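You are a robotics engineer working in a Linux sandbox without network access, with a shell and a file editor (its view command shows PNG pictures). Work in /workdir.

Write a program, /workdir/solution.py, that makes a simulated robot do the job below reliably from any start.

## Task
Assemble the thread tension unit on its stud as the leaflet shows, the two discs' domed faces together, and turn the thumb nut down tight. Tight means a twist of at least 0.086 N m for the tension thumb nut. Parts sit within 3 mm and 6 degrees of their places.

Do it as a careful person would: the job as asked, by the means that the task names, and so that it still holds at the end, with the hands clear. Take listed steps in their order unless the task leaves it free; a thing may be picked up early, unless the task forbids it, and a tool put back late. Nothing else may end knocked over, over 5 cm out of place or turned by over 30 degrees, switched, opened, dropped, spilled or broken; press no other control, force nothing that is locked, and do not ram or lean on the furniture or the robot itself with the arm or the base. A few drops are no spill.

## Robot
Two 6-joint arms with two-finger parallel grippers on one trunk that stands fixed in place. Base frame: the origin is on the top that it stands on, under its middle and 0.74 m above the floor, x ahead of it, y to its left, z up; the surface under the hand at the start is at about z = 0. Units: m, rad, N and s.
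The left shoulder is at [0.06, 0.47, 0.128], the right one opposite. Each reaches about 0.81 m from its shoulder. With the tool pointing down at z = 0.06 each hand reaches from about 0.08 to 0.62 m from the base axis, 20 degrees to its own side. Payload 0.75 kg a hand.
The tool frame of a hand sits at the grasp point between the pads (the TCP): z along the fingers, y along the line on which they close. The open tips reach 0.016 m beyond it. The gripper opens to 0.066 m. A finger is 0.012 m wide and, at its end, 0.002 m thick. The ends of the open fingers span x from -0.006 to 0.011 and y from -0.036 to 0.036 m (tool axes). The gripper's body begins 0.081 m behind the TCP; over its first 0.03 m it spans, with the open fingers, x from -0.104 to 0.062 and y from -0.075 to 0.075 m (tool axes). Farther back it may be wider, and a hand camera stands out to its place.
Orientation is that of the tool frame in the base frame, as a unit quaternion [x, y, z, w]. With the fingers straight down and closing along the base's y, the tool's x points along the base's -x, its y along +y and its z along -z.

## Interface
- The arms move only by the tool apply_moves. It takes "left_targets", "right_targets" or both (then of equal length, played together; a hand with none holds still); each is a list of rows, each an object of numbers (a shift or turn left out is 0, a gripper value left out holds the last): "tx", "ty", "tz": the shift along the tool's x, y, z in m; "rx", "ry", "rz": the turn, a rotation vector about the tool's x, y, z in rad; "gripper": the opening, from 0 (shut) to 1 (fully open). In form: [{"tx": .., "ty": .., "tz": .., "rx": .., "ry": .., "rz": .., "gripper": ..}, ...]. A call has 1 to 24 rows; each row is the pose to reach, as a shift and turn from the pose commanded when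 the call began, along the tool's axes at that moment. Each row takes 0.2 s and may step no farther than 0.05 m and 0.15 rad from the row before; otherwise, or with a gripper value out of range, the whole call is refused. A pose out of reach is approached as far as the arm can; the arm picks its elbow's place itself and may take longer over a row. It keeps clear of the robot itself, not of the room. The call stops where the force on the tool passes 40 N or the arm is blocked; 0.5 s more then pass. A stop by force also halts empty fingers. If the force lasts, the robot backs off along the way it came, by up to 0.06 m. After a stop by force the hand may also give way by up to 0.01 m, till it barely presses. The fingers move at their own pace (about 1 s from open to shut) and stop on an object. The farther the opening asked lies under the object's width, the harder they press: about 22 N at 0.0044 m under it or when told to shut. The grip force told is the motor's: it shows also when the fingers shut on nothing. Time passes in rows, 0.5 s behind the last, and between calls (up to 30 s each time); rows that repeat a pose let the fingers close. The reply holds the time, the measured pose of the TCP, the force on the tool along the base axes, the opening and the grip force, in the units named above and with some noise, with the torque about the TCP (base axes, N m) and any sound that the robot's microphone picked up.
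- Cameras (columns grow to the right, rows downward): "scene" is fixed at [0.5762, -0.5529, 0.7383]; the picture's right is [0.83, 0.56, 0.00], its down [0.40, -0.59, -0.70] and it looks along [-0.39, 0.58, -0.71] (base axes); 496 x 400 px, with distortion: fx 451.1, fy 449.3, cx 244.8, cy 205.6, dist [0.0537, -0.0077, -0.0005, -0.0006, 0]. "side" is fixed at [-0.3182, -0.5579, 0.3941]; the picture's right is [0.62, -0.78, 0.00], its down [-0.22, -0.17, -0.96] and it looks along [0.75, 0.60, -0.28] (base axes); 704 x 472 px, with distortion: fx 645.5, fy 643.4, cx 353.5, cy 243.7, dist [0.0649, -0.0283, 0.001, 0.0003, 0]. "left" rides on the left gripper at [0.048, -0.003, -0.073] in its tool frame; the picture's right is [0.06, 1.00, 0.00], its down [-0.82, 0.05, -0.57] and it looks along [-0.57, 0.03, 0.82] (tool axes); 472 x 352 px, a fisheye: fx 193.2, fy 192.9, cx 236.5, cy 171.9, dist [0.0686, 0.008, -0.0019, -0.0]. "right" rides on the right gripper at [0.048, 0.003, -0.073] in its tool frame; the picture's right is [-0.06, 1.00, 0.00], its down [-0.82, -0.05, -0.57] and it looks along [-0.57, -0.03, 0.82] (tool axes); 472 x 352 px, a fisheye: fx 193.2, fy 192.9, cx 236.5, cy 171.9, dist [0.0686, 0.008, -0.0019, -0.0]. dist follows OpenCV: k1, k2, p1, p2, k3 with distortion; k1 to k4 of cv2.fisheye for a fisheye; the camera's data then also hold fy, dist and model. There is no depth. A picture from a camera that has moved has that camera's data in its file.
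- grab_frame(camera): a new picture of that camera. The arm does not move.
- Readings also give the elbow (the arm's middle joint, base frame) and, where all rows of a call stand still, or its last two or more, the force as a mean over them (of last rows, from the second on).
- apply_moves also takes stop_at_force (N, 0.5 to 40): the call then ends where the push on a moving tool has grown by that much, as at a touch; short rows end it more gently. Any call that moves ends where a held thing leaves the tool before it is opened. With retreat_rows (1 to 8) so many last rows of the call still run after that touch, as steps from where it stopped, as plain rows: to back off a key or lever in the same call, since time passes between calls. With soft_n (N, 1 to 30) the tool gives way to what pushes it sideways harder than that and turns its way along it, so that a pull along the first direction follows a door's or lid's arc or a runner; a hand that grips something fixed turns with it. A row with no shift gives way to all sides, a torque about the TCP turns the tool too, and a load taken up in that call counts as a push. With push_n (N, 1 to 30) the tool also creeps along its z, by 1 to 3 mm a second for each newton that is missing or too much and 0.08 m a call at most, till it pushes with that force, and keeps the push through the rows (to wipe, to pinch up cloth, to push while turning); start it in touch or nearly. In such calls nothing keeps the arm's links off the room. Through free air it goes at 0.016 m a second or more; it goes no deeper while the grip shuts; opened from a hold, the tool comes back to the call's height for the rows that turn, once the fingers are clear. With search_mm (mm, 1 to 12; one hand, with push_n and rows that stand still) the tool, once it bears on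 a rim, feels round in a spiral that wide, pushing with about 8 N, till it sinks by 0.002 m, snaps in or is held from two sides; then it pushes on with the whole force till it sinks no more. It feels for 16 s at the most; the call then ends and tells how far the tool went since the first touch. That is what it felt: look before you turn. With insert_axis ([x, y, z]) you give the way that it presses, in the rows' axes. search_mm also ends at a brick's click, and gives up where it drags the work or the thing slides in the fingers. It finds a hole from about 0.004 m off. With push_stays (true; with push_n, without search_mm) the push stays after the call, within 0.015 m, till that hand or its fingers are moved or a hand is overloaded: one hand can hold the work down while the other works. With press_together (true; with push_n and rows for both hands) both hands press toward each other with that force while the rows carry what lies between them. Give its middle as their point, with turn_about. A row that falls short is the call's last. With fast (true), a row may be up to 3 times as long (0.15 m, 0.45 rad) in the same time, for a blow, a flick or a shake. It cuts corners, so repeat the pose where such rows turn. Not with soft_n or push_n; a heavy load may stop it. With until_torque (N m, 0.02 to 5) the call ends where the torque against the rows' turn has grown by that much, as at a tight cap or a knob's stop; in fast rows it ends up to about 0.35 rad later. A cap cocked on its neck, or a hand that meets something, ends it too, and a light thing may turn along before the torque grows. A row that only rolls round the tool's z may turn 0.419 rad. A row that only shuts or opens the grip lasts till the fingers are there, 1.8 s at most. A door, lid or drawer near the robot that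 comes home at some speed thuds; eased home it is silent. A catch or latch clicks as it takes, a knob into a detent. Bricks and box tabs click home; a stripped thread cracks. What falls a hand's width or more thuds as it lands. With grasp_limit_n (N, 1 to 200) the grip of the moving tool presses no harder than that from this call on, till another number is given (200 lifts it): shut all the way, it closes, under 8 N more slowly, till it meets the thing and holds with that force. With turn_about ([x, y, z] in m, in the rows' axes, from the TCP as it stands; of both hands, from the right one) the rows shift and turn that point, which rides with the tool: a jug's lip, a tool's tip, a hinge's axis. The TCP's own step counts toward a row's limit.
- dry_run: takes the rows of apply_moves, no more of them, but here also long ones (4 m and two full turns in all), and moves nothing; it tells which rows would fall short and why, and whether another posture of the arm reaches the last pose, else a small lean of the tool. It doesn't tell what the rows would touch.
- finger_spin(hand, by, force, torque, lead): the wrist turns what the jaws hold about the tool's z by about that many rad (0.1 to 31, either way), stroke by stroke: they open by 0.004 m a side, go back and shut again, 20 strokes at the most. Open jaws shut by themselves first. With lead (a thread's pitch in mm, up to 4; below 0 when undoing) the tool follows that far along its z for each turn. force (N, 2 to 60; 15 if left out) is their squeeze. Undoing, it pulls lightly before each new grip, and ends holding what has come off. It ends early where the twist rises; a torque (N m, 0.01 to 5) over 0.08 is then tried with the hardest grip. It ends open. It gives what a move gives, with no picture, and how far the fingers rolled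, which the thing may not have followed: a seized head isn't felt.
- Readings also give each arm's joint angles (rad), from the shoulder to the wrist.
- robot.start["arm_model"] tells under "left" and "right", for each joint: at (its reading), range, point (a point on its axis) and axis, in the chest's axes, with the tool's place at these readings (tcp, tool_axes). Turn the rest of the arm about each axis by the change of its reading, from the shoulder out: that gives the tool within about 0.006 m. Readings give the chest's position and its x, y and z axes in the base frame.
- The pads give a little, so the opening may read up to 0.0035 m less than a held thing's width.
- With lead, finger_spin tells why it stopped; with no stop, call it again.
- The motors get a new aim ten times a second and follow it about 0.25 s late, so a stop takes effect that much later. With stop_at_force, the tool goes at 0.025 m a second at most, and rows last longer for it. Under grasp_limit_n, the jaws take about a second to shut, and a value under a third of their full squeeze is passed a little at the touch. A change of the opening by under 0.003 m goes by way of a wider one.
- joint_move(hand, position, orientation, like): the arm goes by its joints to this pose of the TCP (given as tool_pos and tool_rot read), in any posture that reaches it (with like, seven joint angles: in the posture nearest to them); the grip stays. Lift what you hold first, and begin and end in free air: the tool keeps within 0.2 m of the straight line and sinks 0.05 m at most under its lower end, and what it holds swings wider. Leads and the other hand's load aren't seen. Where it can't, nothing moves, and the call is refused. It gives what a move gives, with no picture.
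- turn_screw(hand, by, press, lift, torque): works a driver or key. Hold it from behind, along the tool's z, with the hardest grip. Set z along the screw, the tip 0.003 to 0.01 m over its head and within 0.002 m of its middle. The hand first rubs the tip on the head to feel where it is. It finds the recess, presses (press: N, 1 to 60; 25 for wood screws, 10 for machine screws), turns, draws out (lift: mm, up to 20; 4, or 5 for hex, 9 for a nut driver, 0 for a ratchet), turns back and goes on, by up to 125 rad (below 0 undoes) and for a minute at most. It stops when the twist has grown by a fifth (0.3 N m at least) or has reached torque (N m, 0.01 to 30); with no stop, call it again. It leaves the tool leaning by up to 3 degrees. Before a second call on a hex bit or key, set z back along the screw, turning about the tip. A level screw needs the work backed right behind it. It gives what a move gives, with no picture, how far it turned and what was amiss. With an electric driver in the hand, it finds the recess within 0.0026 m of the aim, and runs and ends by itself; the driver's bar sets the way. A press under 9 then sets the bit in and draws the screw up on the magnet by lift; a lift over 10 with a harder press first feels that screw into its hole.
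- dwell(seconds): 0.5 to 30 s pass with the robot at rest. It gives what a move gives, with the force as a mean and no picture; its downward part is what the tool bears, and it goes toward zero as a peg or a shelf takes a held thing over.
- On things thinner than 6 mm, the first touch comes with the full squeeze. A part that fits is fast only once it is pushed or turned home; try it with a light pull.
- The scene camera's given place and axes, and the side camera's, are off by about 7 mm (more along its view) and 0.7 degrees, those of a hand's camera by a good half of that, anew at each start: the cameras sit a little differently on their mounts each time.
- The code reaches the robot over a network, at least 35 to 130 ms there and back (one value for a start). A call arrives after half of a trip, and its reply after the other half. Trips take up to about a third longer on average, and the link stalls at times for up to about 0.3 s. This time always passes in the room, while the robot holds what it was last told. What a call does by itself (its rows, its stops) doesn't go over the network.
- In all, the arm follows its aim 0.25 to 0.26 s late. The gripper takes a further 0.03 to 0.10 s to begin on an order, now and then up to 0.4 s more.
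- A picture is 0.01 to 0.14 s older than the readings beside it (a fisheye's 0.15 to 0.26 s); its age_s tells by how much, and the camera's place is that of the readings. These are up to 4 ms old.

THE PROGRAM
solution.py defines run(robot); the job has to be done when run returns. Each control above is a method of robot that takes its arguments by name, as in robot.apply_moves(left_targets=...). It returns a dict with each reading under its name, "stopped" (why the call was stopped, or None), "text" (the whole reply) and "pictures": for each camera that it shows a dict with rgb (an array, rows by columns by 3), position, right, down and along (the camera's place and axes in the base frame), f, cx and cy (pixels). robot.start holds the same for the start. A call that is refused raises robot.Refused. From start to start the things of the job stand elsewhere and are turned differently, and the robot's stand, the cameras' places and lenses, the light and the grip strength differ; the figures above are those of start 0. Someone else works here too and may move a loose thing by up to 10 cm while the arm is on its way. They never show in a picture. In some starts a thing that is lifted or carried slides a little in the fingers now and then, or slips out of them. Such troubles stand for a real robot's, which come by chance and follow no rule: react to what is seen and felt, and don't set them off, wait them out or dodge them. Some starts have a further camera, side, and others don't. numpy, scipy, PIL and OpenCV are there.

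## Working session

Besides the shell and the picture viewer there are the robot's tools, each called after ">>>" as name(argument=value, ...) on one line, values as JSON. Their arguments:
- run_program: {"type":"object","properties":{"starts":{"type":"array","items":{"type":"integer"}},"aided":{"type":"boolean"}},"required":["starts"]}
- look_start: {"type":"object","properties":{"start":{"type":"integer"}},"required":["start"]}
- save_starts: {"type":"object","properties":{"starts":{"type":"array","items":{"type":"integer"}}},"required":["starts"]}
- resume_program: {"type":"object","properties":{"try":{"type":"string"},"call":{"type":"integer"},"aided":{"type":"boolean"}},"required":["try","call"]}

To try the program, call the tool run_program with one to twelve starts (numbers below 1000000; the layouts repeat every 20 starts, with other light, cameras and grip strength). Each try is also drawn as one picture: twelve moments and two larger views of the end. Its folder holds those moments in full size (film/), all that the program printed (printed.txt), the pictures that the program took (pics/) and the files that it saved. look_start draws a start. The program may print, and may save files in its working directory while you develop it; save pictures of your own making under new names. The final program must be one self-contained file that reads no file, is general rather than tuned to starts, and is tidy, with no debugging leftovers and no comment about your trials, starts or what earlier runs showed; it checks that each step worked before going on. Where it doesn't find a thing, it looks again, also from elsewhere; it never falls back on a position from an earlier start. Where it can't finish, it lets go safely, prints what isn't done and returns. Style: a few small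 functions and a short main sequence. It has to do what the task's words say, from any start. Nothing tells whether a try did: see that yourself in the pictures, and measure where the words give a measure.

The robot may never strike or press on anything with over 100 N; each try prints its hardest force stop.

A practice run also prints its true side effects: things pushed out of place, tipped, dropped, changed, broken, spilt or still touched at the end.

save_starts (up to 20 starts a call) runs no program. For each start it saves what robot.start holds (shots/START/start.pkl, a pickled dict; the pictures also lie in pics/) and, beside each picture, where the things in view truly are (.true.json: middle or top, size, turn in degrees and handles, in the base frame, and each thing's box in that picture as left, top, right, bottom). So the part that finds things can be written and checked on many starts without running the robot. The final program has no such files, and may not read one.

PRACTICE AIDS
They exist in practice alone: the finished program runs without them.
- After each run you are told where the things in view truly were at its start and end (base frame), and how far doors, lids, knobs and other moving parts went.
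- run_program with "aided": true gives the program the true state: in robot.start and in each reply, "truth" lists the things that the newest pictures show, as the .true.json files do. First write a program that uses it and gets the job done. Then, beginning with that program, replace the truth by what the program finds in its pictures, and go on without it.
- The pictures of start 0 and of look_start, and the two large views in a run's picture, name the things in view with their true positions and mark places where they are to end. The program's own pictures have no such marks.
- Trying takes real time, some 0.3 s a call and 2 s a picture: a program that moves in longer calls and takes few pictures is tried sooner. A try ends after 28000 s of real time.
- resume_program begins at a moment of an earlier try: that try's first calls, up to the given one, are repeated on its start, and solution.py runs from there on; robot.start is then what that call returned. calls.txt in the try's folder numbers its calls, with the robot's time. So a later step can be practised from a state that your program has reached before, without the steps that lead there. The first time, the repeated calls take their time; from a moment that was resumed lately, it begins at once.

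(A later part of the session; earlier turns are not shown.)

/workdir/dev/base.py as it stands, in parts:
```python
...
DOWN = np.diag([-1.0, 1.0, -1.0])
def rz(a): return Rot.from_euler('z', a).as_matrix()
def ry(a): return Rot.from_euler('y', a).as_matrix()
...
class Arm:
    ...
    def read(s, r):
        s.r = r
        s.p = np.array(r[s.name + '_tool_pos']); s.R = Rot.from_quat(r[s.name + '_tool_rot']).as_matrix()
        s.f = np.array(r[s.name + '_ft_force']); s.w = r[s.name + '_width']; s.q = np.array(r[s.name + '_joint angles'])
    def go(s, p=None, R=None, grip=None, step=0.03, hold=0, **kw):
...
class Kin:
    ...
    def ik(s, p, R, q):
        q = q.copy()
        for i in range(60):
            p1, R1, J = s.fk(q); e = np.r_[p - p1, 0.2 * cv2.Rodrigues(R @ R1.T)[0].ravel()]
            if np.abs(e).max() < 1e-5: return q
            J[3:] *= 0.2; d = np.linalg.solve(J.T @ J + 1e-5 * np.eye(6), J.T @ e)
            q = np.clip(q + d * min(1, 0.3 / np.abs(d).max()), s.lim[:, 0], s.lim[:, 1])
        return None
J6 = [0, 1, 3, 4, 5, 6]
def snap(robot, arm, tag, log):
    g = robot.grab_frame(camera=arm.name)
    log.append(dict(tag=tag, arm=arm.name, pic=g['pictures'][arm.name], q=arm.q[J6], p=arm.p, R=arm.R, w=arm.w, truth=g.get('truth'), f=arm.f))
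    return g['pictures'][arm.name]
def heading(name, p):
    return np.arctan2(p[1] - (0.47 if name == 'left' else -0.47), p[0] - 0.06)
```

View /workdir/v/a.png

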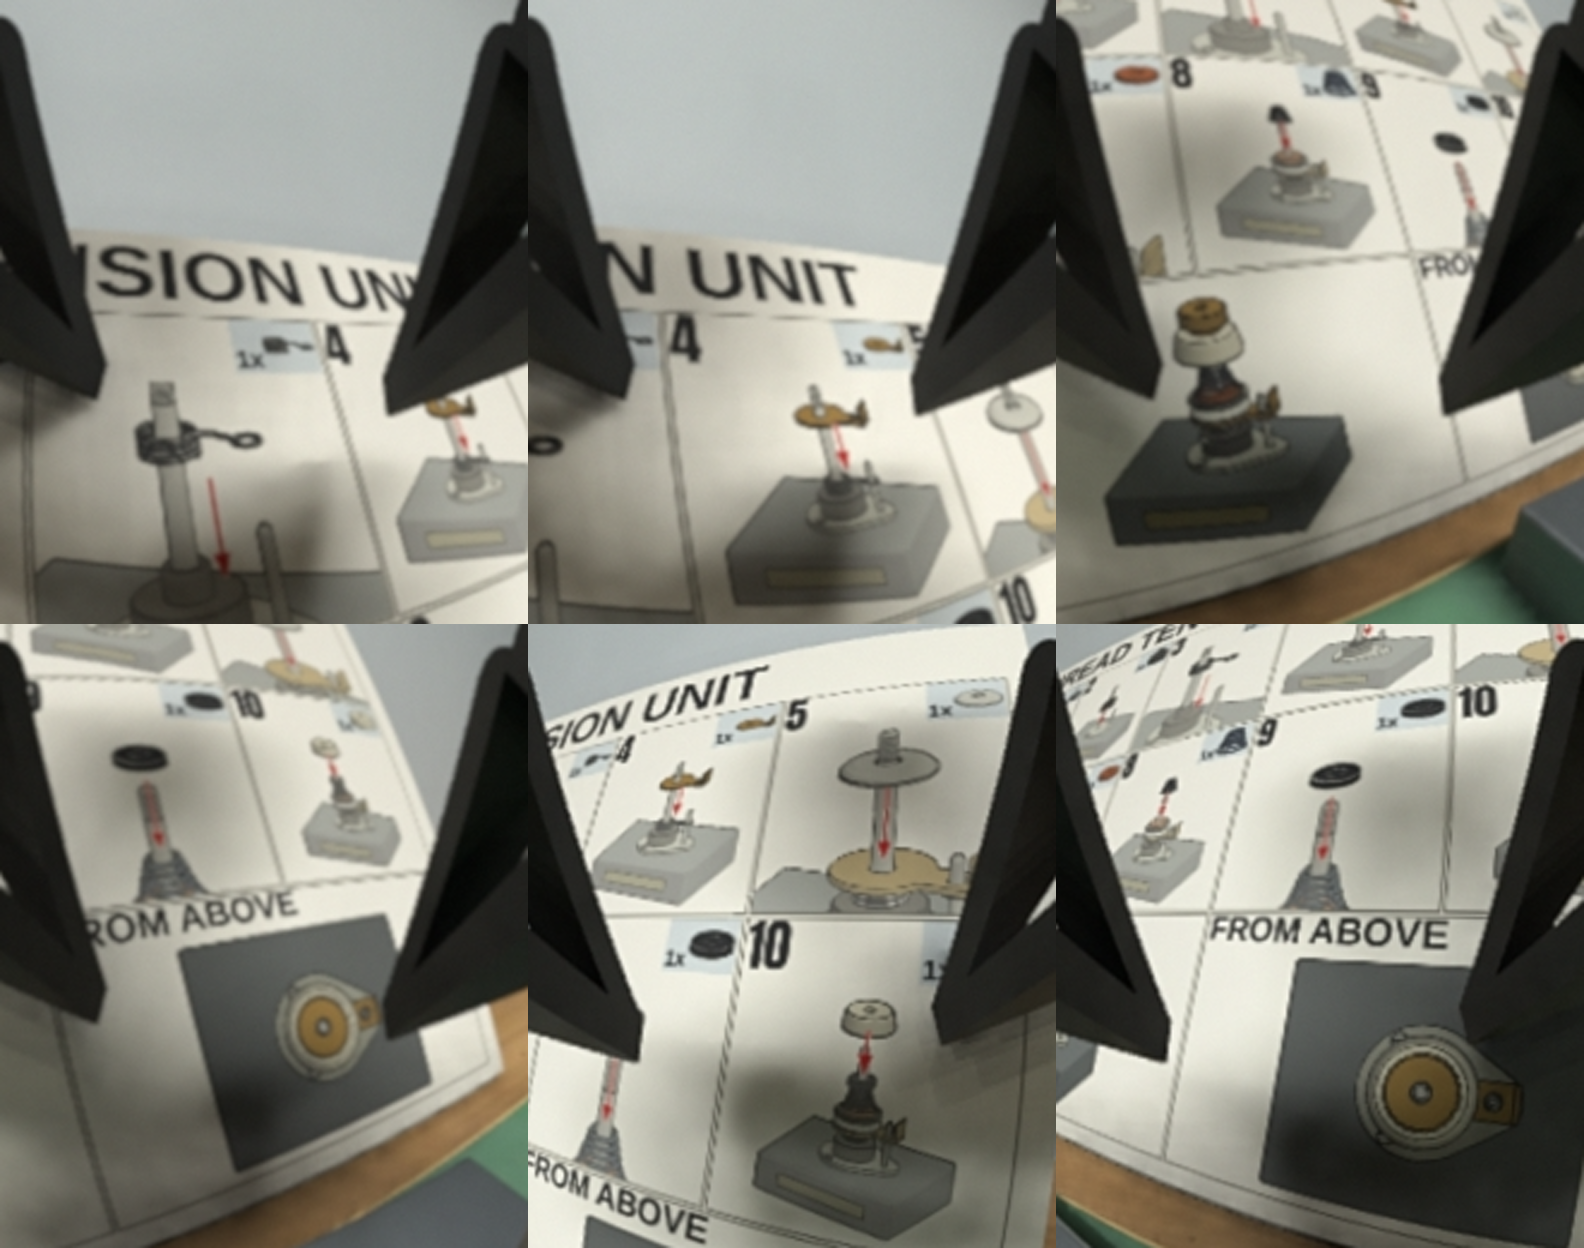

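```bash
cd /workdir; cat dev/base.py > solution.py; cat >> solution.py <<'E'
def run(robot):
    L, R = Arm(robot, 'left'), Arm(robot, 'right'); log=[]
    K = {n: Kin(robot.start, n) for n in ('left','right')}
    def to(A, p, Rm):
        p=np.array(p)
        if K[A.name].ik(p, Rm, A.q[J6]) is None: print('unreach', p); return False
        A.go(p, Rm, hold=3); return True
    T=[(t['name'],np.array(t['centre'])) for t in robot.start['truth']]
    T=[t for t in T if not any(k in t[0] for k in ('board','leaflet','basket','shorts','shirt'))]
    R.go([0.3,-0.35,0.25])
    for A,sg in ((L,1),(R,-1)):
        for n,c in T:
            if 'block' in n or c[1]*sg<0: continue
            h=heading(A.name,c)
            to(A,[A.cp[0],A.cp[1],0.16],A.cR)
            to(A,[c[0],c[1],0.16],rz(h)@DOWN)
            snap(robot,A,n+' high',log)
            to(A,[c[0],c[1],0.058],rz(h)@DOWN); snap(robot,A,n+' down',log)
            to(A,[c[0],c[1],0.055],rz(h)@ry(-0.6)@DOWN); snap(robot,A,n+' side',log)
            to(A,[c[0],c[1],0.058],rz(h)@ry(0.45)@DOWN); snap(robot,A,n+' top',log)
        c=[t[1] for t in T if 'block' in t[0]][0]; h=heading(A.name,c)
        to(A,[A.cp[0],A.cp[1],0.16],rz(h)@DOWN)
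        for a in (0,0.8,-0.8):
            if to(A,[c[0],c[1],0.15],rz(h+a)@DOWN): snap(robot,A,'block',log)
        if to(A,[c[0],c[1],0.15],rz(h)@ry(-0.5)@DOWN): snap(robot,A,'block',log)
        to(A,[0.3,sg*0.35,0.2],DOWN)
    pickle.dump(log,open('log.pkl','wb'))
E
```

```text
(no output)
```

>>> run_program(starts=[0], aided=true)

```text
start 0: the program ran to its end; ended at 147 s after 105 calls; force stops 0; side effects: none; picture: runs/005_start0/film.png
truly, at the start (base frame, m): tension stud block middle [0.342, -0.021, 0.064], turned 45.0 degrees; spring barrel middle [0.359, 0.31, 0.021], turned -114.0 degrees; check spring middle [0.274, 0.205, 0.025], turned 0.0 degrees; thread guard middle [0.288, 0.117, 0.019], turned 15.0 degrees; tension disc middle [0.355, 0.14, 0.023], turned -90.0 degrees; tension disc middle [0.355, 0.22, 0.023], turned -90.0 degrees; release washer middle [0.265, -0.145, 0.023], turned -90.0 degrees; beehive spring middle [0.376, -0.243, 0.019], turned -127.0 degrees; stop washer middle [0.265, -0.3, 0.023], turned -90.0 degrees; numbered dial middle [0.355, -0.16, 0.018], turned -90.0 degrees; tension thumb nut middle [0.315, -0.209, 0.019], turned 16.0 degrees; tension unit board middle [0.35, -0.01, 0.014], turned -90.0 degrees; tension unit leaflet middle [0.615, 0.02, 0.133], turned -92.0 degrees; blue shorts middle [0.296, -0.545, 0.031]; grey mending basket middle [0.31, -0.544, 0.03], turned -90.0 degrees
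truly, at the end (base frame, m): tension stud block middle [0.342, -0.021, 0.064], turned 45.0 degrees; spring barrel middle [0.359, 0.31, 0.021], turned -114.0 degrees; check spring middle [0.274, 0.205, 0.025], turned 0.0 degrees; thread guard middle [0.288, 0.117, 0.019], turned 15.0 degrees; tension disc middle [0.355, 0.14, 0.023], turned -90.0 degrees; tension disc middle [0.355, 0.22, 0.023], turned -90.0 degrees; release washer middle [0.265, -0.145, 0.023], turned -90.0 degrees; beehive spring middle [0.376, -0.243, 0.019], turned -127.0 degrees; stop washer middle [0.265, -0.3, 0.023], turned -90.0 degrees; numbered dial middle [0.355, -0.16, 0.018], turned -90.0 degrees; tension thumb nut middle [0.315, -0.209, 0.019], turned 16.0 degrees; red t-shirt middle [0.315, 0.526, 0.036]; cream mending basket middle [0.31, 0.524, 0.03], turned -90.0 degrees; blue shorts middle [0.296, -0.545, 0.031]; grey mending basket middle [0.31, -0.544, 0.03], turned -90.0 degrees; tension unit board middle [0.35, -0.01, 0.014], turned -90.0 degrees
unreach [ 0.342 -0.021  0.15 ]
unreach [ 0.342 -0.021  0.15 ]
unreach [ 0.342 -0.021  0.15 ]
```

```bash
cd /workdir; cat > dev/cam.py <<'E'
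exec(open('/workdir/dev/base.py').read())
def axes(pic): return np.array([pic['right'],pic['down'],pic['along']]).T
def proj_cam(pic, P):
    P=np.atleast_2d(P); r=np.hypot(P[:,0],P[:,1])+1e-12; th=np.arctan2(r,P[:,2]); k=pic['dist']
    t2=th*th; td=th*(1+t2*(k[0]+t2*(k[1]+t2*(k[2]+t2*k[3]))))
    return np.c_[pic['cx']+pic['f']*td*P[:,0]/r, pic['cy']+pic['fy']*td*P[:,1]/r]
def proj(pic,P): return proj_cam(pic,(np.atleast_2d(P)-pic['position'])@axes(pic))
def crop(pic,uv,h=40,z=5):
    M=np.array([[1/z,0,uv[0]-h],[0,1/z,uv[1]-h]])
    return cv2.warpAffine(pic['rgb'][...,::-1],M,(int(2*h*z),int(2*h*z)),flags=cv2.INTER_CUBIC|cv2.WARP_INVERSE_MAP)
def sheet(ims,n,fn):
    ims=list(ims)
    while len(ims)%n: ims.append(np.zeros_like(ims[0]))
    cv2.imwrite(fn,np.vstack([np.hstack(ims[i:i+n]) for i in range(0,len(ims),n)]))
E
cat > dev/t2.py <<'E'
exec(open('dev/cam.py').read())
import json
log=pickle.load(open('runs/005_start0/log.pkl','rb'))
ims=[]
for l in log:
    if l['tag'].split()[-1] in('high','block'): continue
    n=' '.join(l['tag'].split()[:-1])
    c=min([np.array(t['centre']) for t in l['truth'] if t['name']==n],key=lambda c:np.linalg.norm(c-l['p']))
    uv=proj(l['pic'],c)[0]
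    im=crop(l['pic'],uv,44,4)[::-1,::-1].copy(); cv2.drawMarker(im,(176,176),(0,0,255),0,8)
    cv2.putText(im,l['tag'],(3,14),0,0.5,(0,255,255),1); ims.append(im)
sheet(ims[:15],3,'v/a.png'); sheet(ims[15:],3,'v/b.png')
E
python3 dev/t2.py
```

```text
(no output)
```

View /workdir/v/a.png

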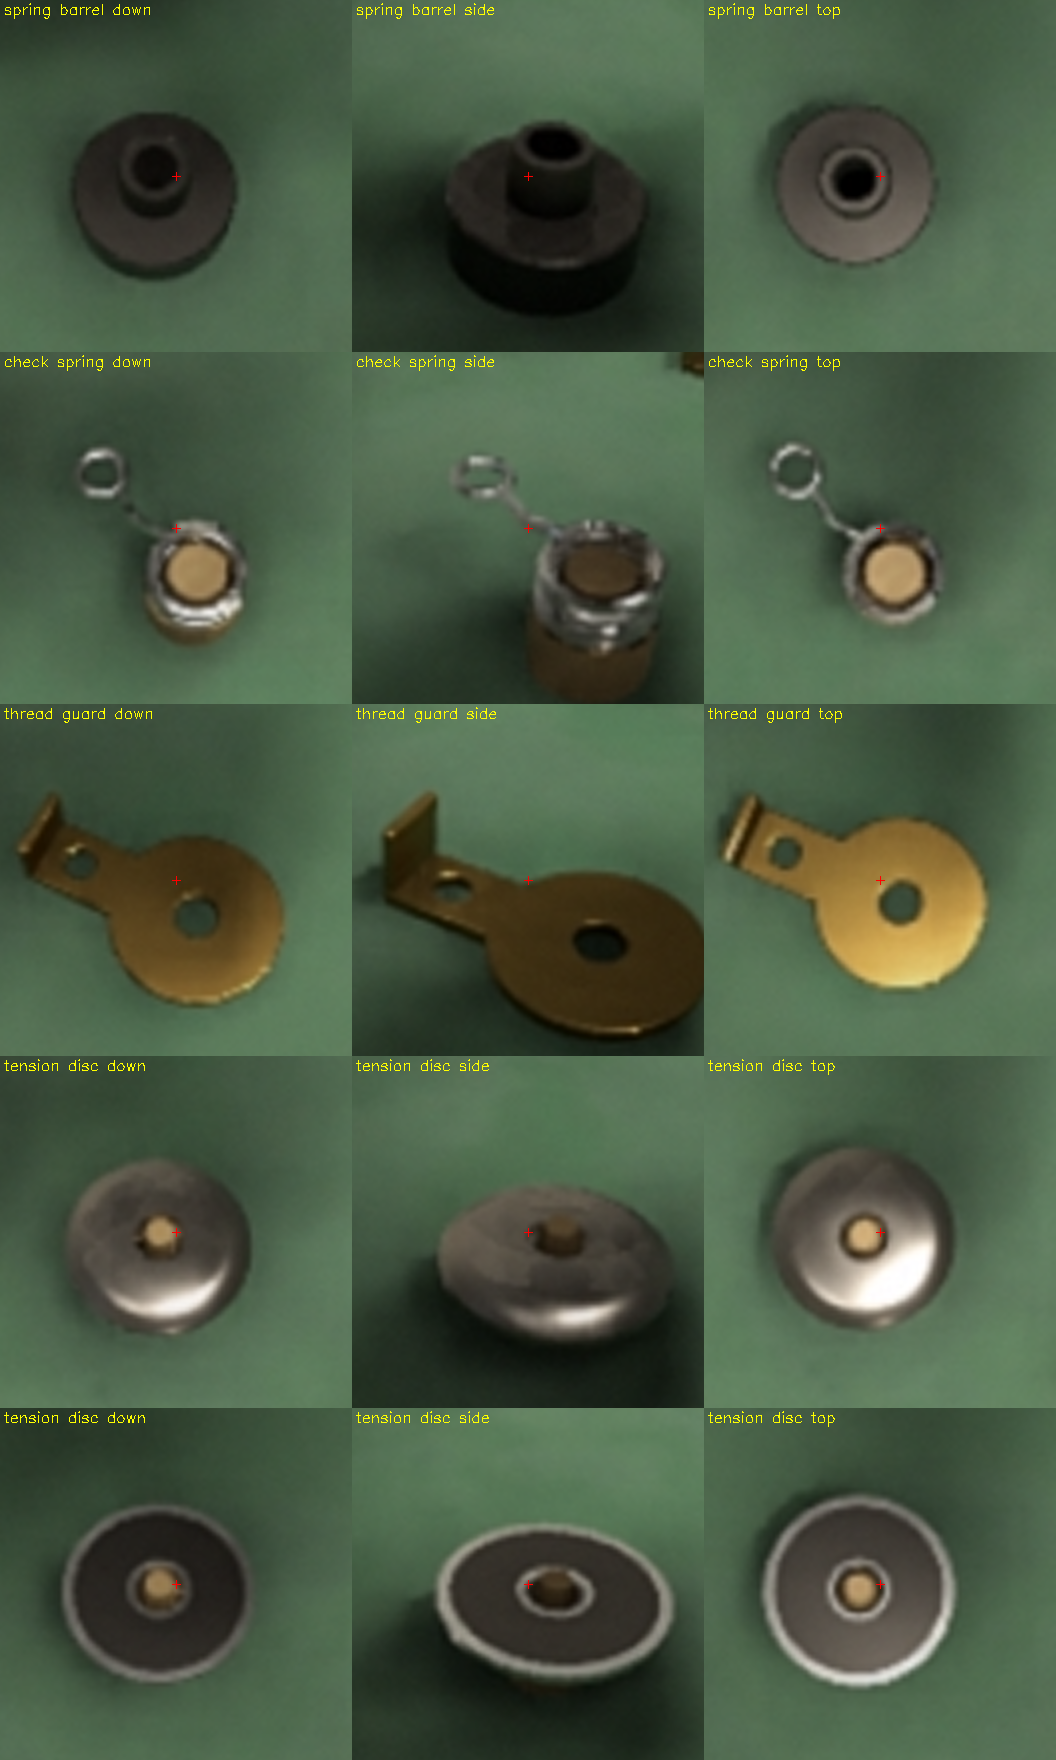

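View /workdir/v/b.png

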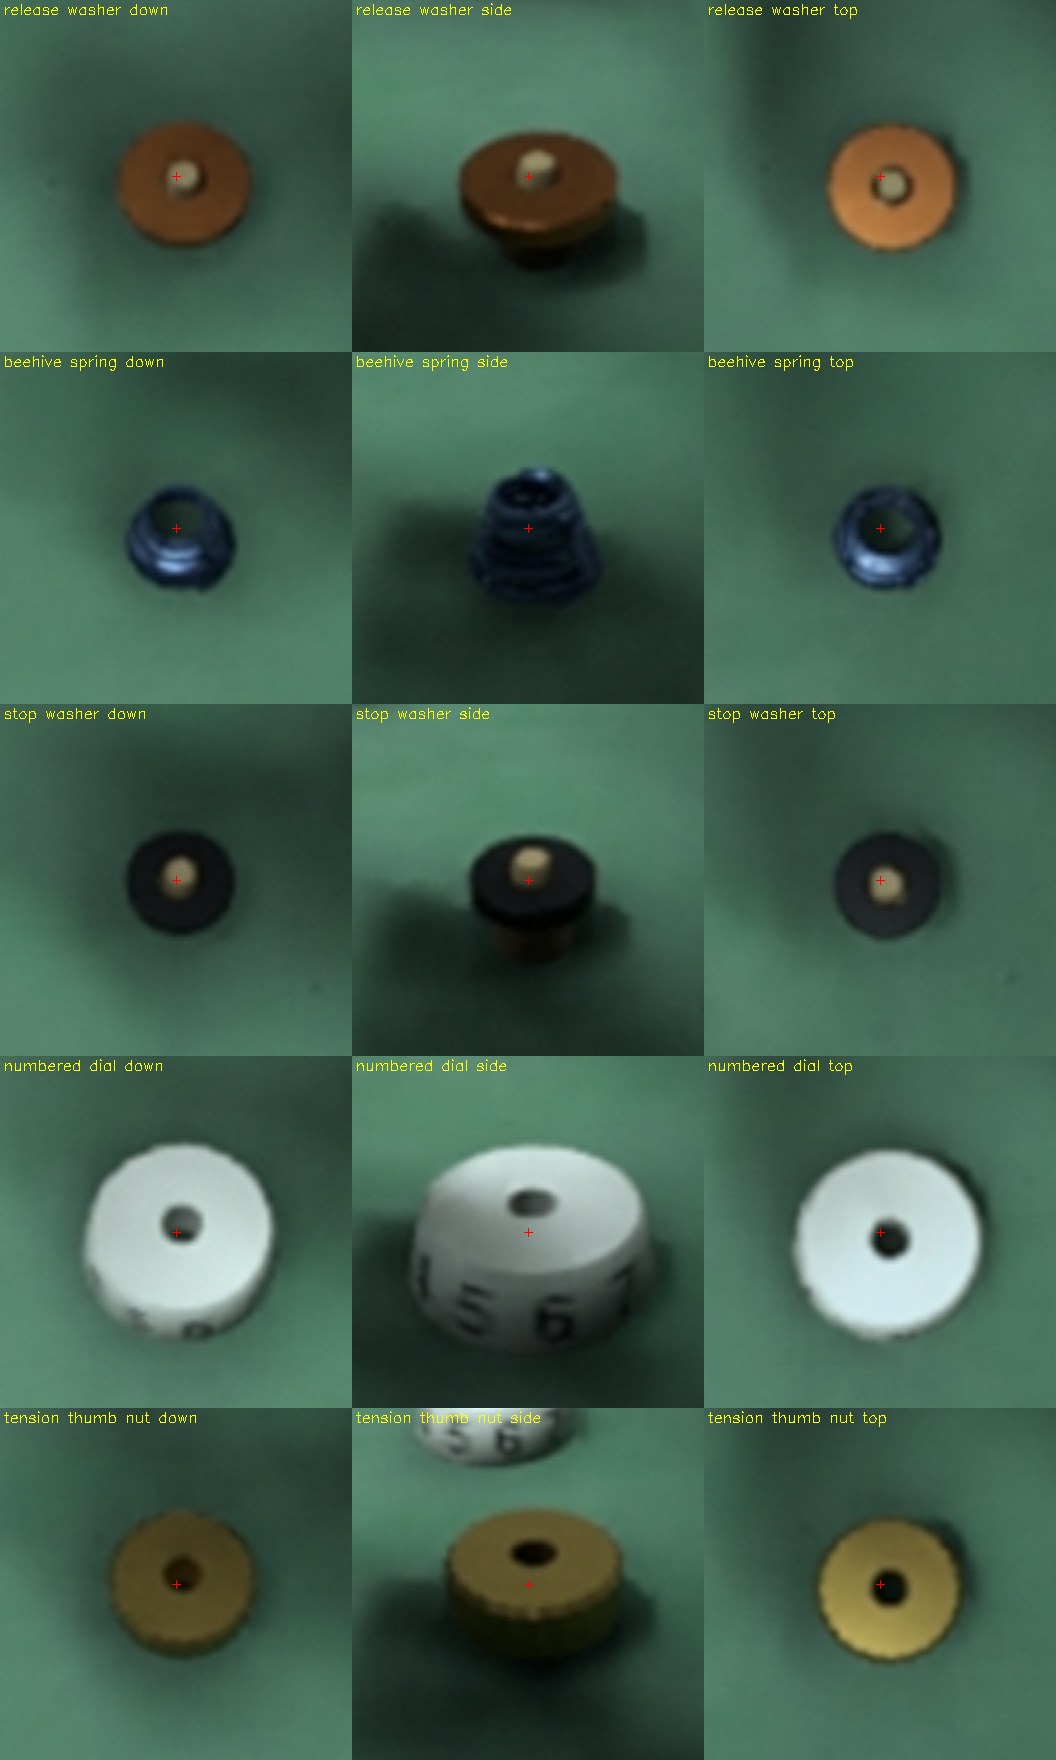

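```bash
cd /workdir; cat > dev/t2.py <<'E'
exec(open('dev/cam.py').read())
import json
log=pickle.load(open('runs/005_start0/log.pkl','rb'))
ims=[]
for l in log:
    if l['tag']!='block': continue
    uv=proj(l['pic'],[0.342,-0.021,0.07])[0]
    im=crop(l['pic'],uv,90,3.5)[::-1,::-1].copy(); ims.append(im)
sheet([ims[i] for i in (0,1,3,4)],2,'v/a.png')
E
python3 dev/t2.py
```

```text
(no output)
```

View /workdir/v/a.png

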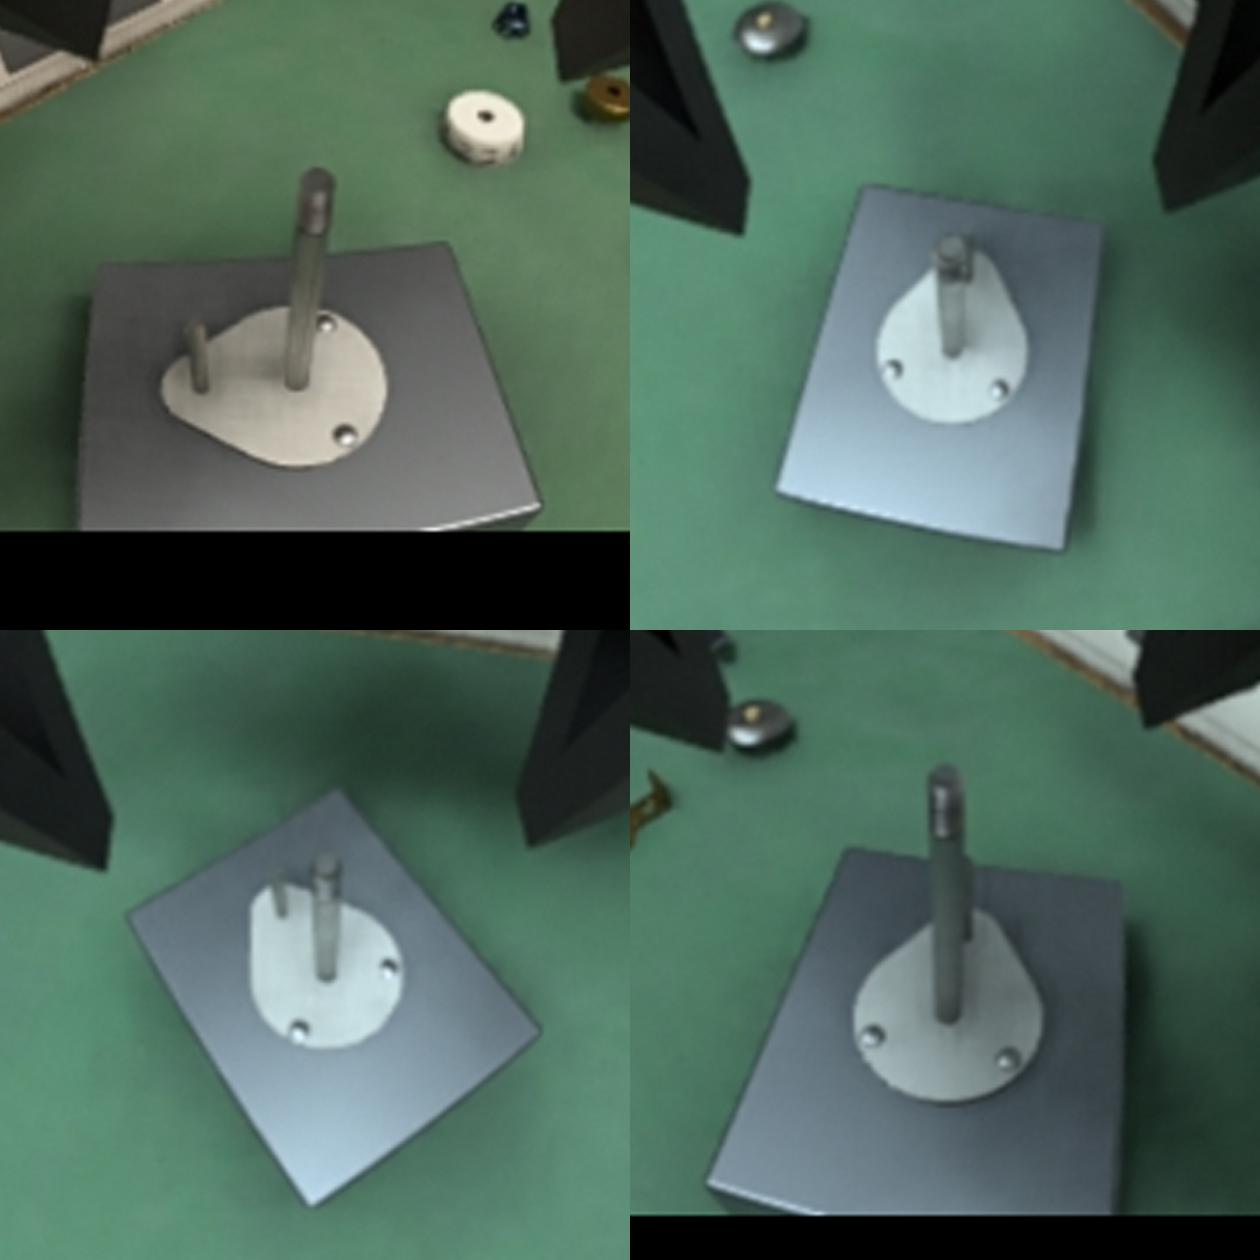

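```bash
cd /workdir; cat > dev/t2.py <<'E'
exec(open('dev/cam.py').read())
log=pickle.load(open('runs/005_start0/log.pkl','rb'))
l=log[5]; pic=l['pic']
im=((pic['rgb'][...,::-1]/255.)**0.45*255).astype(np.uint8)
z=3.4
im=cv2.resize(im,None,fx=z,fy=z,interpolation=cv2.INTER_CUBIC)
for y in (-.033,.033):
  for x in (-.006,0,.006,.011):
    for zz in (0.016,0,-0.02,-0.04):
        uv=proj(pic,l['p']+l['R']@[x,y,zz])[0]
        cv2.circle(im,tuple(int(a) for a in (uv+.5)*z),2,(0,0,255) if x else (255,0,0),-1)
cv2.imwrite('v/a.png',im[200:1200])
print(l['R'].T@(pic['position']-l['p']), l['R'].T@axes(pic))
E
python3 dev/t2.py
```

```text
[ 0.0482 -0.0032 -0.0739] [[ 0.0607 -0.8161 -0.5748]
 [ 0.9982  0.0497  0.0349]
 [-0.     -0.5758  0.8176]]
```

View /workdir/v/a.png

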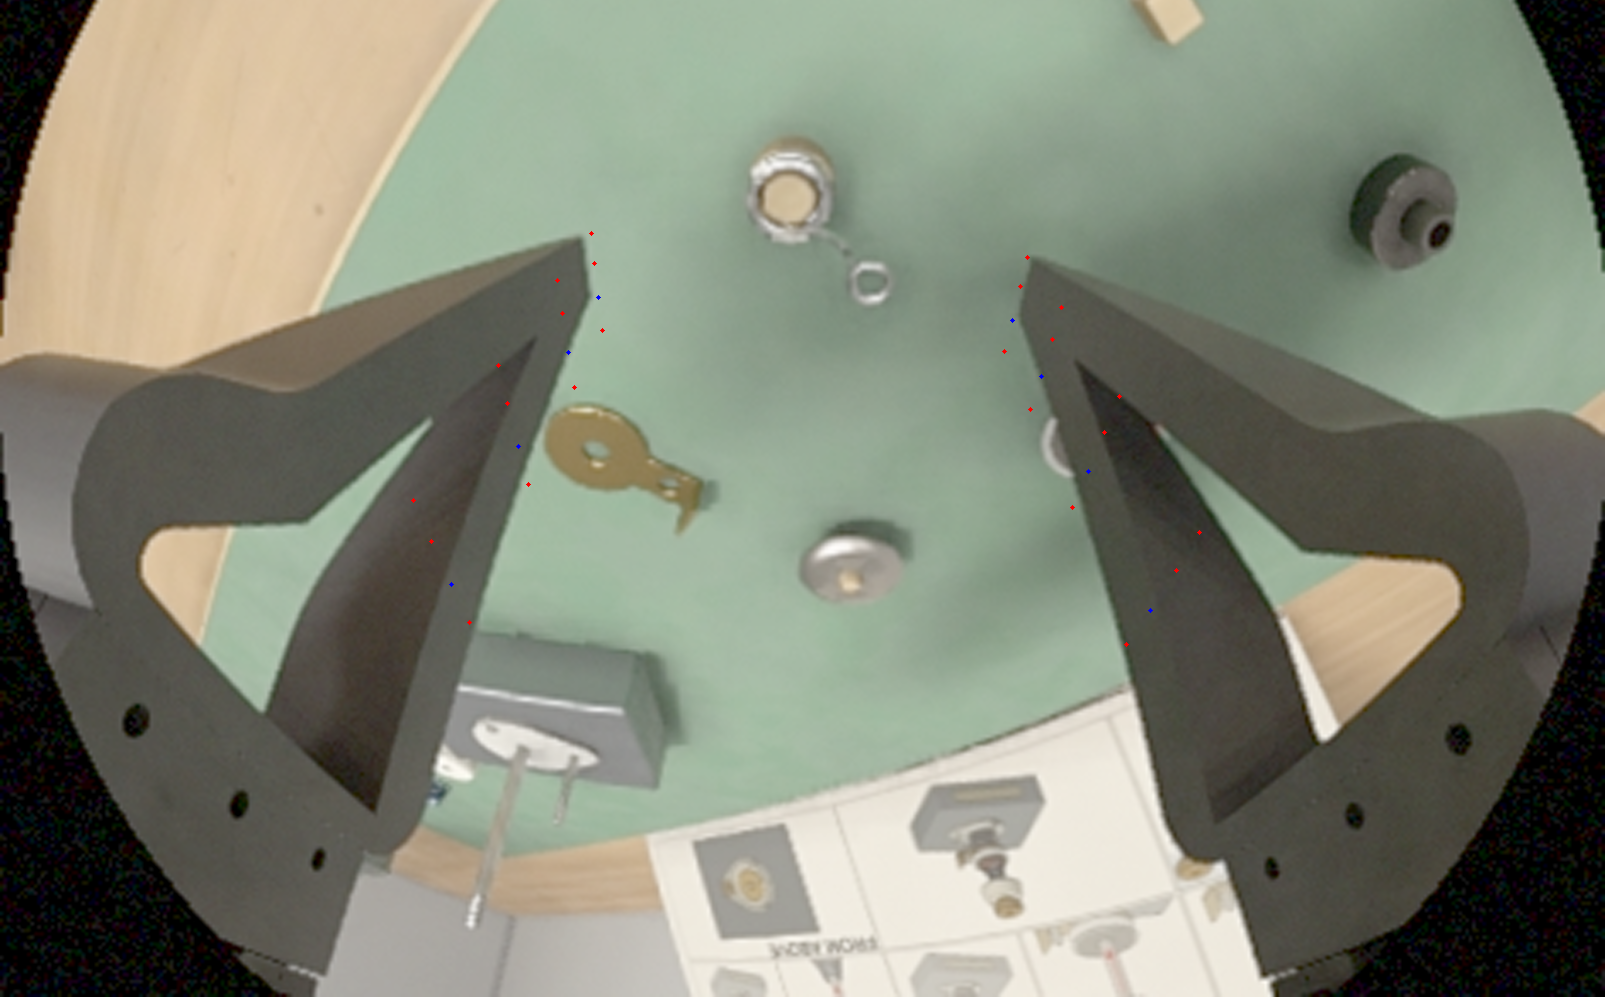

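```bash
mkdir -p /workdir/src; cd /workdir; cat > src/a_geom.py <<'E'
import cv2
import numpy as np
from scipy.optimize import least_squares
from scipy.spatial.transform import Rotation

X, Y, Z = np.eye(3)


# ---------------------------------------------------------------- poses (4 x 4, in mm)

def pose(place=(0, 0, 0), turn=None):
    T = np.eye(4)
    T[:3, 3] = place
    if turn is not None:
        T[:3, :3] = turn
    return T


def rot(vector):
    return cv2.Rodrigues(np.array(vector, float))[0]


def rotvec(R):
    return Rotation.from_matrix(R[:3, :3]).as_rotvec()


def spin(axis, degrees):
    return pose(turn=rot(axis * np.radians(degrees)))


def inv(T):
    return pose(-T[:3, :3].T @ T[:3, 3], T[:3, :3].T)


def apply(T, points):
    return np.asarray(points, float) @ T[:3, :3].T + T[:3, 3]


def unit(v):
    return v / (np.linalg.norm(v, axis=-1, keepdims=True) + 1e-12)


def norm(v):
    return np.linalg.norm(v, axis=-1)


def angle(a, b):
    return np.degrees(np.arccos(np.clip(unit(a) @ unit(b), -1, 1)))


def nudged(T, d):
    """T shifted by d[:3] and turned by d[3:], both in its own axes."""
    return T @ pose(d[:3], rot(d[3:]))


def offset(A, B):
    """The d for which nudged(A, d) is B."""
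    D = inv(A) @ B
    return np.r_[D[:3, 3], rotvec(D)]


def aimed(T, axis):
    """T turned the shortest way so that its z lies along axis."""
    cross = np.cross(T[:3, 2], axis)
    way = unit(cross) if norm(cross) > 1e-6 else T[:3, 0]
    return pose(T[:3, 3], rot(way * np.radians(angle(T[:3, 2], axis))) @ T[:3, :3])
E
cat > dev/fit0.py <<'E'
exec(open('/workdir/src/a_geom.py').read())
import pickle,time
np.set_printoptions(precision=3, suppress=True, linewidth=170)
class Cone:
    def __init__(s, z0, z1, r0, r1=None, x=0, y=0, hollow=False, n=None, rims=(0,1)):
        s.z=np.array([z0,z1],float); s.r=np.array([r0,r0 if r1 is None else r1],float); s.c=np.array([x,y,0.]); s.hollow=hollow; s.rims=rims
        s.n=n or int(12+4*round(r0)); 
    def inside(s,P,m):
        z=P[...,2]; r=np.hypot(P[...,0]-s.c[0],P[...,1]-s.c[1])
        return (z>s.z[0]+m[1])&(z<s.z[1]-m[1])&(r<np.interp(z,s.z,s.r)-m[0])
    def edges(s,eye):
        a=np.arange(s.n)*2*np.pi/s.n; u=np.c_[np.cos(a),np.sin(a),0*a]; out=[]
        for i in s.rims: out.append((s.c+u*s.r[i]+Z*s.z[i],np.cross(Z,u)))
        if not s.hollow:
            e=eye-s.c; k=(s.r[1]-s.r[0])/(s.z[1]-s.z[0]); c=(s.r[0]+k*(e[2]-s.z[0]))/(np.hypot(*e[:2])+1e-9)
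            if abs(c)<0.97:
                for sg in (1,-1):
                    b=np.arctan2(e[1],e[0])+sg*np.arccos(c); v=np.array([np.cos(b),np.sin(b),0])
                    out.append(line(s.c+v*s.r[0]+Z*s.z[0],s.c+v*s.r[1]+Z*s.z[1],int(round((s.z[1]-s.z[0])/2.5))+2))
        return out
def line(a,b,n):
    t=(np.arange(n)[:,None]+.5)/n
    return a+(b-a)*t, np.tile(unit(b-a),(n,1))
class Prism:
    def __init__(s,z0,z1,pts,step=1.5,posts=True):
        s.z=(z0,z1); s.p=np.array(pts,float); s.step=step; s.hollow=False; s.posts=posts
    def inside(s,P,m):
        e=unit(np.roll(s.p,-1,0)-s.p); n=np.c_[e[:,1],-e[:,0]]
        return (P[...,2]>s.z[0]+m[1])&(P[...,2]<s.z[1]-m[1])&((P[...,:2]@n.T-(s.p*n).sum(1)).max(-1)<-m[0])
    def edges(s,eye):
        out=[]
        for a,b in zip(s.p,np.roll(s.p,-1,0)):
            for z in s.z: out.append(line(np.r_[a,z],np.r_[b,z],int(round(norm(a-b)/s.step/2))*2+1))
            if s.posts: out.append(line(np.r_[a,s.z[0]],np.r_[a,s.z[1]],int((s.z[1]-s.z[0])/s.step/2)*2+1))
        return out
def box(x0,x1,y0,y1,z0,z1,step=1.5): return Prism(z0,z1,[(x0,y0),(x1,y0),(x1,y1),(x0,y1)],step)
def solid(sh,P,m):
    o=np.zeros(P.shape[:-1],bool)
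    for b in sh:
        if not b.hollow: o|=b.inside(P,m)
    for b in sh:
        if b.hollow: o&=~b.inside(P,(-m[0],-1))
    return o
STEPS=np.cumsum(np.r_[np.full(12,.5),np.full(20,1.2),np.full(25,2.5)])
def samples(sh,eye,vis=True):
    P,T,G,ok=[],[],[],[]
    for i,b in enumerate(sh):
        for j,(p,t) in enumerate(b.edges(eye)):
            P.append(p);T.append(t);G.append(np.full(len(p),i*100+j))
            if vis:
                oth=[o for o in sh if o is not b]
                ok.append(np.ones(len(p),bool) if b.hollow else ~solid(oth,p,(0.2,-0.05)))
    P,T,G=map(np.concatenate,(P,T,G))
    if not vis: return P,T,G
    ok=np.concatenate(ok)&~solid(sh,P[:,None]+unit(eye-P)[:,None]*STEPS[:,None],(0.12,0.08)).any(1)
    return P,T,G,ok
class Pic:
    def __init__(s,d):
        s.d=d; s.rgb=d['rgb']; s.k=d['dist']; s.f=np.array([d['f'],d['fy']]); s.c=np.array([d['cx'],d['cy']])
        s.T=pose(d['position']*1000,Rotation.from_matrix(np.array([d['right'],d['down'],d['along']]).T).as_matrix())
        s.im=s.rgb.astype(np.float32)
    def pc(s,P):
        r=np.hypot(P[...,0],P[...,1])+1e-9; th=np.arctan2(r,P[...,2]); t2=th*th; k=s.k
        return s.c+s.f*P[...,:2]*(th*(1+t2*(k[0]+t2*(k[1]+t2*(k[2]+t2*k[3]))))/r)[...,None]
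    def at(s,uv):
        uv=uv.astype(np.float32); return cv2.remap(s.im,uv.reshape(len(uv),-1,2),None,cv2.INTER_CUBIC,borderMode=cv2.BORDER_REPLICATE).reshape(uv.shape[:-1]+(3,))
def seek(pic,uv,n,L):
    o=np.arange(-L-1,L+1.01,.5); t=np.c_[-n[:,1],n[:,0]]
    v=sum(pic.at(uv[:,None]+o[:,None]*n[:,None]+k*t[:,None]) for k in (-.7,0,.7))/3
    g=norm(v[:,2:]-v[:,:-2]); o=o[1:-1]; lev=np.sqrt(v.mean((1,2))+10)[:,None]; g=g/lev
    pk=(g[:,1:-1]>=g[:,:-2])&(g[:,1:-1]>g[:,2:]); sc=np.where(pk,np.minimum(g[:,1:-1],1+.2*g[:,1:-1])*np.exp(-.5*(o[1:-1]/(.7*L))**2),0)
    i=sc.argmax(1)+1; r=np.arange(len(i)); a,b,c=g[r,i-1],g[r,i],g[r,i+1]
    d=o[i]+.25*np.clip((a-c)/(a-2*b+c-1e-9),-1,1)
    return d,np.where(sc.max(1)>0,b,0)
def measure(pic,sh,C,L,mask=None):
    "C: object in camera"
    P,T,G,ok=samples(sh,inv(C)[:3,3]); uv=pic.pc(apply(C,P)); t=unit(pic.pc(apply(C,P+.1*T))-uv); n=np.c_[t[:,1],-t[:,0]]
    ok&=(uv>3).all(1)&(uv<[468,348]).all(1)&(norm(uv-pic.c)<225)
    if mask is not None: ok&=~mask[np.clip(uv[:,1].astype(int),0,351),np.clip(uv[:,0].astype(int),0,471)]
    if ok.sum()<8: return None
    d,g=seek(pic,uv[ok],n[ok],L)
    return dict(ok=ok,P=P[ok],G=G[ok],uv=uv[ok],n=n[ok],d=d,w=np.clip((g-.25)/.8,0,1))
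def fit(pic,sh,C,Ls=(8,6,4,3,2,2),sig=(20,20,20,.1,.1,.1),mask=None):
    C0=C; S=np.diag(1/np.array(sig)**2)
    for L in Ls:
        m=measure(pic,sh,C,L,mask)
        if m is None: return None,None
        J=np.array([((pic.pc(apply(nudged(C,e),m['P']))-m['uv'])*m['n']).sum(1) for e in np.eye(6)*1e-4]).T/1e-4
        x=np.zeros(6); e=offset(C0,C); s=.25*L
        for k in range(6):
            r=m['d']-J@x; w=m['w']/(1+(r/(s*(2 if k<2 else 1)))**2)**2/s**2/4
            x=np.linalg.solve(J.T*w@J+S,J.T*w@m['d']-S@e)
        C=nudged(C,x)
    return C,measure(pic,sh,C,2,mask)
def draw(pic,ms,c=None,h=44,z=4,gam=.7):
    if c is None: c=np.concatenate([m['uv'] for m in ms]).mean(0)
    M=np.array([[1/z,0,c[0]-h],[0,1/z,c[1]-h]])
    im=cv2.warpAffine(((pic.rgb[...,::-1]/255)**gam*255).astype(np.uint8),M,(int(2*h*z),int(2*h*z)),flags=cv2.INTER_CUBIC|cv2.WARP_INVERSE_MAP)
    for m in ms:
        for u,d,w in zip(m['uv'],m['d'],m['w']):
            cv2.circle(im,tuple(int(round(a*16)) for a in (u-c+h)*z),14,(0,255,255) if abs(d)<.6 and w>.3 else (0,0,255),-1,cv2.LINE_AA,4)
    return im
def sheet(ims,n,fn):
    ims=list(ims)
    while len(ims)%n: ims.append(np.zeros_like(ims[0]))
    cv2.imwrite(fn,np.vstack([np.hstack(ims[i:i+n]) for i in range(0,len(ims),n)]))
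D0=dict(bx=50,by=40,bh=26,ph=28,pr=21,pr2=7,px=23,pinx=23,pinr=2,pinh=55,sr=3,sh=104,
 bar_r=13,bar_h=10,bar_n=5.75,bar_H=18,bar_b=3.7, cs_r=7.8,cs_i=6,cs_h=7,cs_x=23,cs_e=3.3,cs_z=7,
 g_r=15,g_t=1.5,g_w=6,g_x=30,g_h=13,g_b=3.7,g_px=22,g_pb=2.8, d_r=15,d_t=1,d_b=3.7,d_h=4, rw_r=11,rw_h=3.5,rw_b=3.7, sw_r=9,sw_h=3.5,
 bh_r=9.5,bh_r1=6.5,bh_h=13,bh_b=4, di_r=17.5,di_r1=15.5,di_h=12,di_b=3.7, n_r=12.5,n_h=13,n_b=3.3)
def shapes(D):
    class d: pass
    d.__dict__; o=type('o',(),D)
    b=np.arccos((o.pr-o.pr2)/o.px); a=np.linspace(b,2*np.pi-b,24); a2=np.linspace(-b,b,8)
    egg=np.r_[np.c_[np.cos(a),np.sin(a)]*o.pr,np.c_[np.cos(a2),np.sin(a2)]*o.pr2+[o.px,0]]
    bore=lambda z0,z1,r,x=0:Cone(z0,z1,r,x=x,hollow=True)
    return {
 'tension stud block':[box(-o.bx,o.bx,-o.by,o.by,0,o.bh,4),Prism(o.bh,o.ph,egg,3,False),Cone(o.ph,o.sh-1,o.sr,rims=(0,1)),Cone(o.ph,o.pinh-1,o.pinr,x=o.pinx)],
 'spring barrel':[Cone(0,o.bar_h,o.bar_r),Cone(o.bar_h,o.bar_H,o.bar_n),bore(0,o.bar_H,o.bar_b)],
 'check spring':[Cone(0,o.cs_h,o.cs_r),bore(0,o.cs_h,o.cs_i),Cone(o.cs_z-.6,o.cs_z+.6,o.cs_e+.7,x=o.cs_x,rims=(1,)),Cone(o.cs_z-.6,o.cs_z+.6,o.cs_e-.7,x=o.cs_x,rims=(1,),hollow=True)],
 'thread guard':[Cone(0,o.g_t,o.g_r),box(10,o.g_x,-o.g_w,o.g_w,0,o.g_t),box(o.g_x-o.g_t,o.g_x,-o.g_w,o.g_w,0,o.g_h),bore(0,o.g_t,o.g_b),bore(0,o.g_t,o.g_pb,o.g_px)],
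 'tension disc':[Cone(0,o.d_t,o.d_r,rims=(0,)),Cone(o.d_t,o.d_h,o.d_r,8,rims=()),bore(0,o.d_h,o.d_b)],
 'release washer':[Cone(0,o.rw_h,o.rw_r),bore(0,o.rw_h,o.rw_b)],
 'stop washer':[Cone(0,o.sw_h,o.sw_r)],
 'beehive spring':[Cone(0,o.bh_h,o.bh_r,o.bh_r1),bore(0,o.bh_h,o.bh_b)],
 'numbered dial':[Cone(0,o.di_h,o.di_r,o.di_r1),bore(0,o.di_h,o.di_b)],
 'tension thumb nut':[Cone(0,o.n_h,o.n_r),bore(0,o.n_h,o.n_b)]}
def truepose(t):
    n=t['name']; T=pose(np.array(t['centre'])*1000)@spin(Z,t['yaw'])
    if t['tilt']==180: T=T@spin(X,180)
    off={'check spring':-9.5,'thread guard':-7.5}.get(n,0)
    return T@pose((off,0,-t['size'][2]*500))
E
cat > dev/t3.py <<'E'
exec(open('dev/fit0.py').read())
log=pickle.load(open('runs/005_start0/log.pkl','rb'))
S=shapes(D0); ims=[]
for l in log:
    if l['tag']!='block': continue
    pic=Pic(l['pic']); t=[t for t in l['truth'] if 'block' in t['name']][0]
    C0=inv(pic.T)@truepose(t); t0=time.time()
    C,m=fit(pic,S[t['name']],C0,Ls=(12,10,8,6,4,3,2,2)); print(offset(C0,C),time.time()-t0)
    ims.append(draw(pic,[m],h=85,z=3.6))
sheet([ims[i] for i in (0,1,3,4)],2,'v/a.png')
E
python3 dev/t3.py
```

```text
[ 4.489 -1.671 -2.361 -0.021 -0.043 -0.051] 0.5826139450073242
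[  1.099  -1.844 -12.582  -0.007   0.019  -0.025] 0.49961304664611816
[  0.094   1.796 -13.685   0.007   0.004  -0.031] 0.4880208969116211
[  0.814  -5.753 -13.221  -0.03   -0.008  -0.026] 0.46880316734313965
[ 4.584  0.064 -7.235 -0.003  0.013 -0.016] 0.4737551212310791
```

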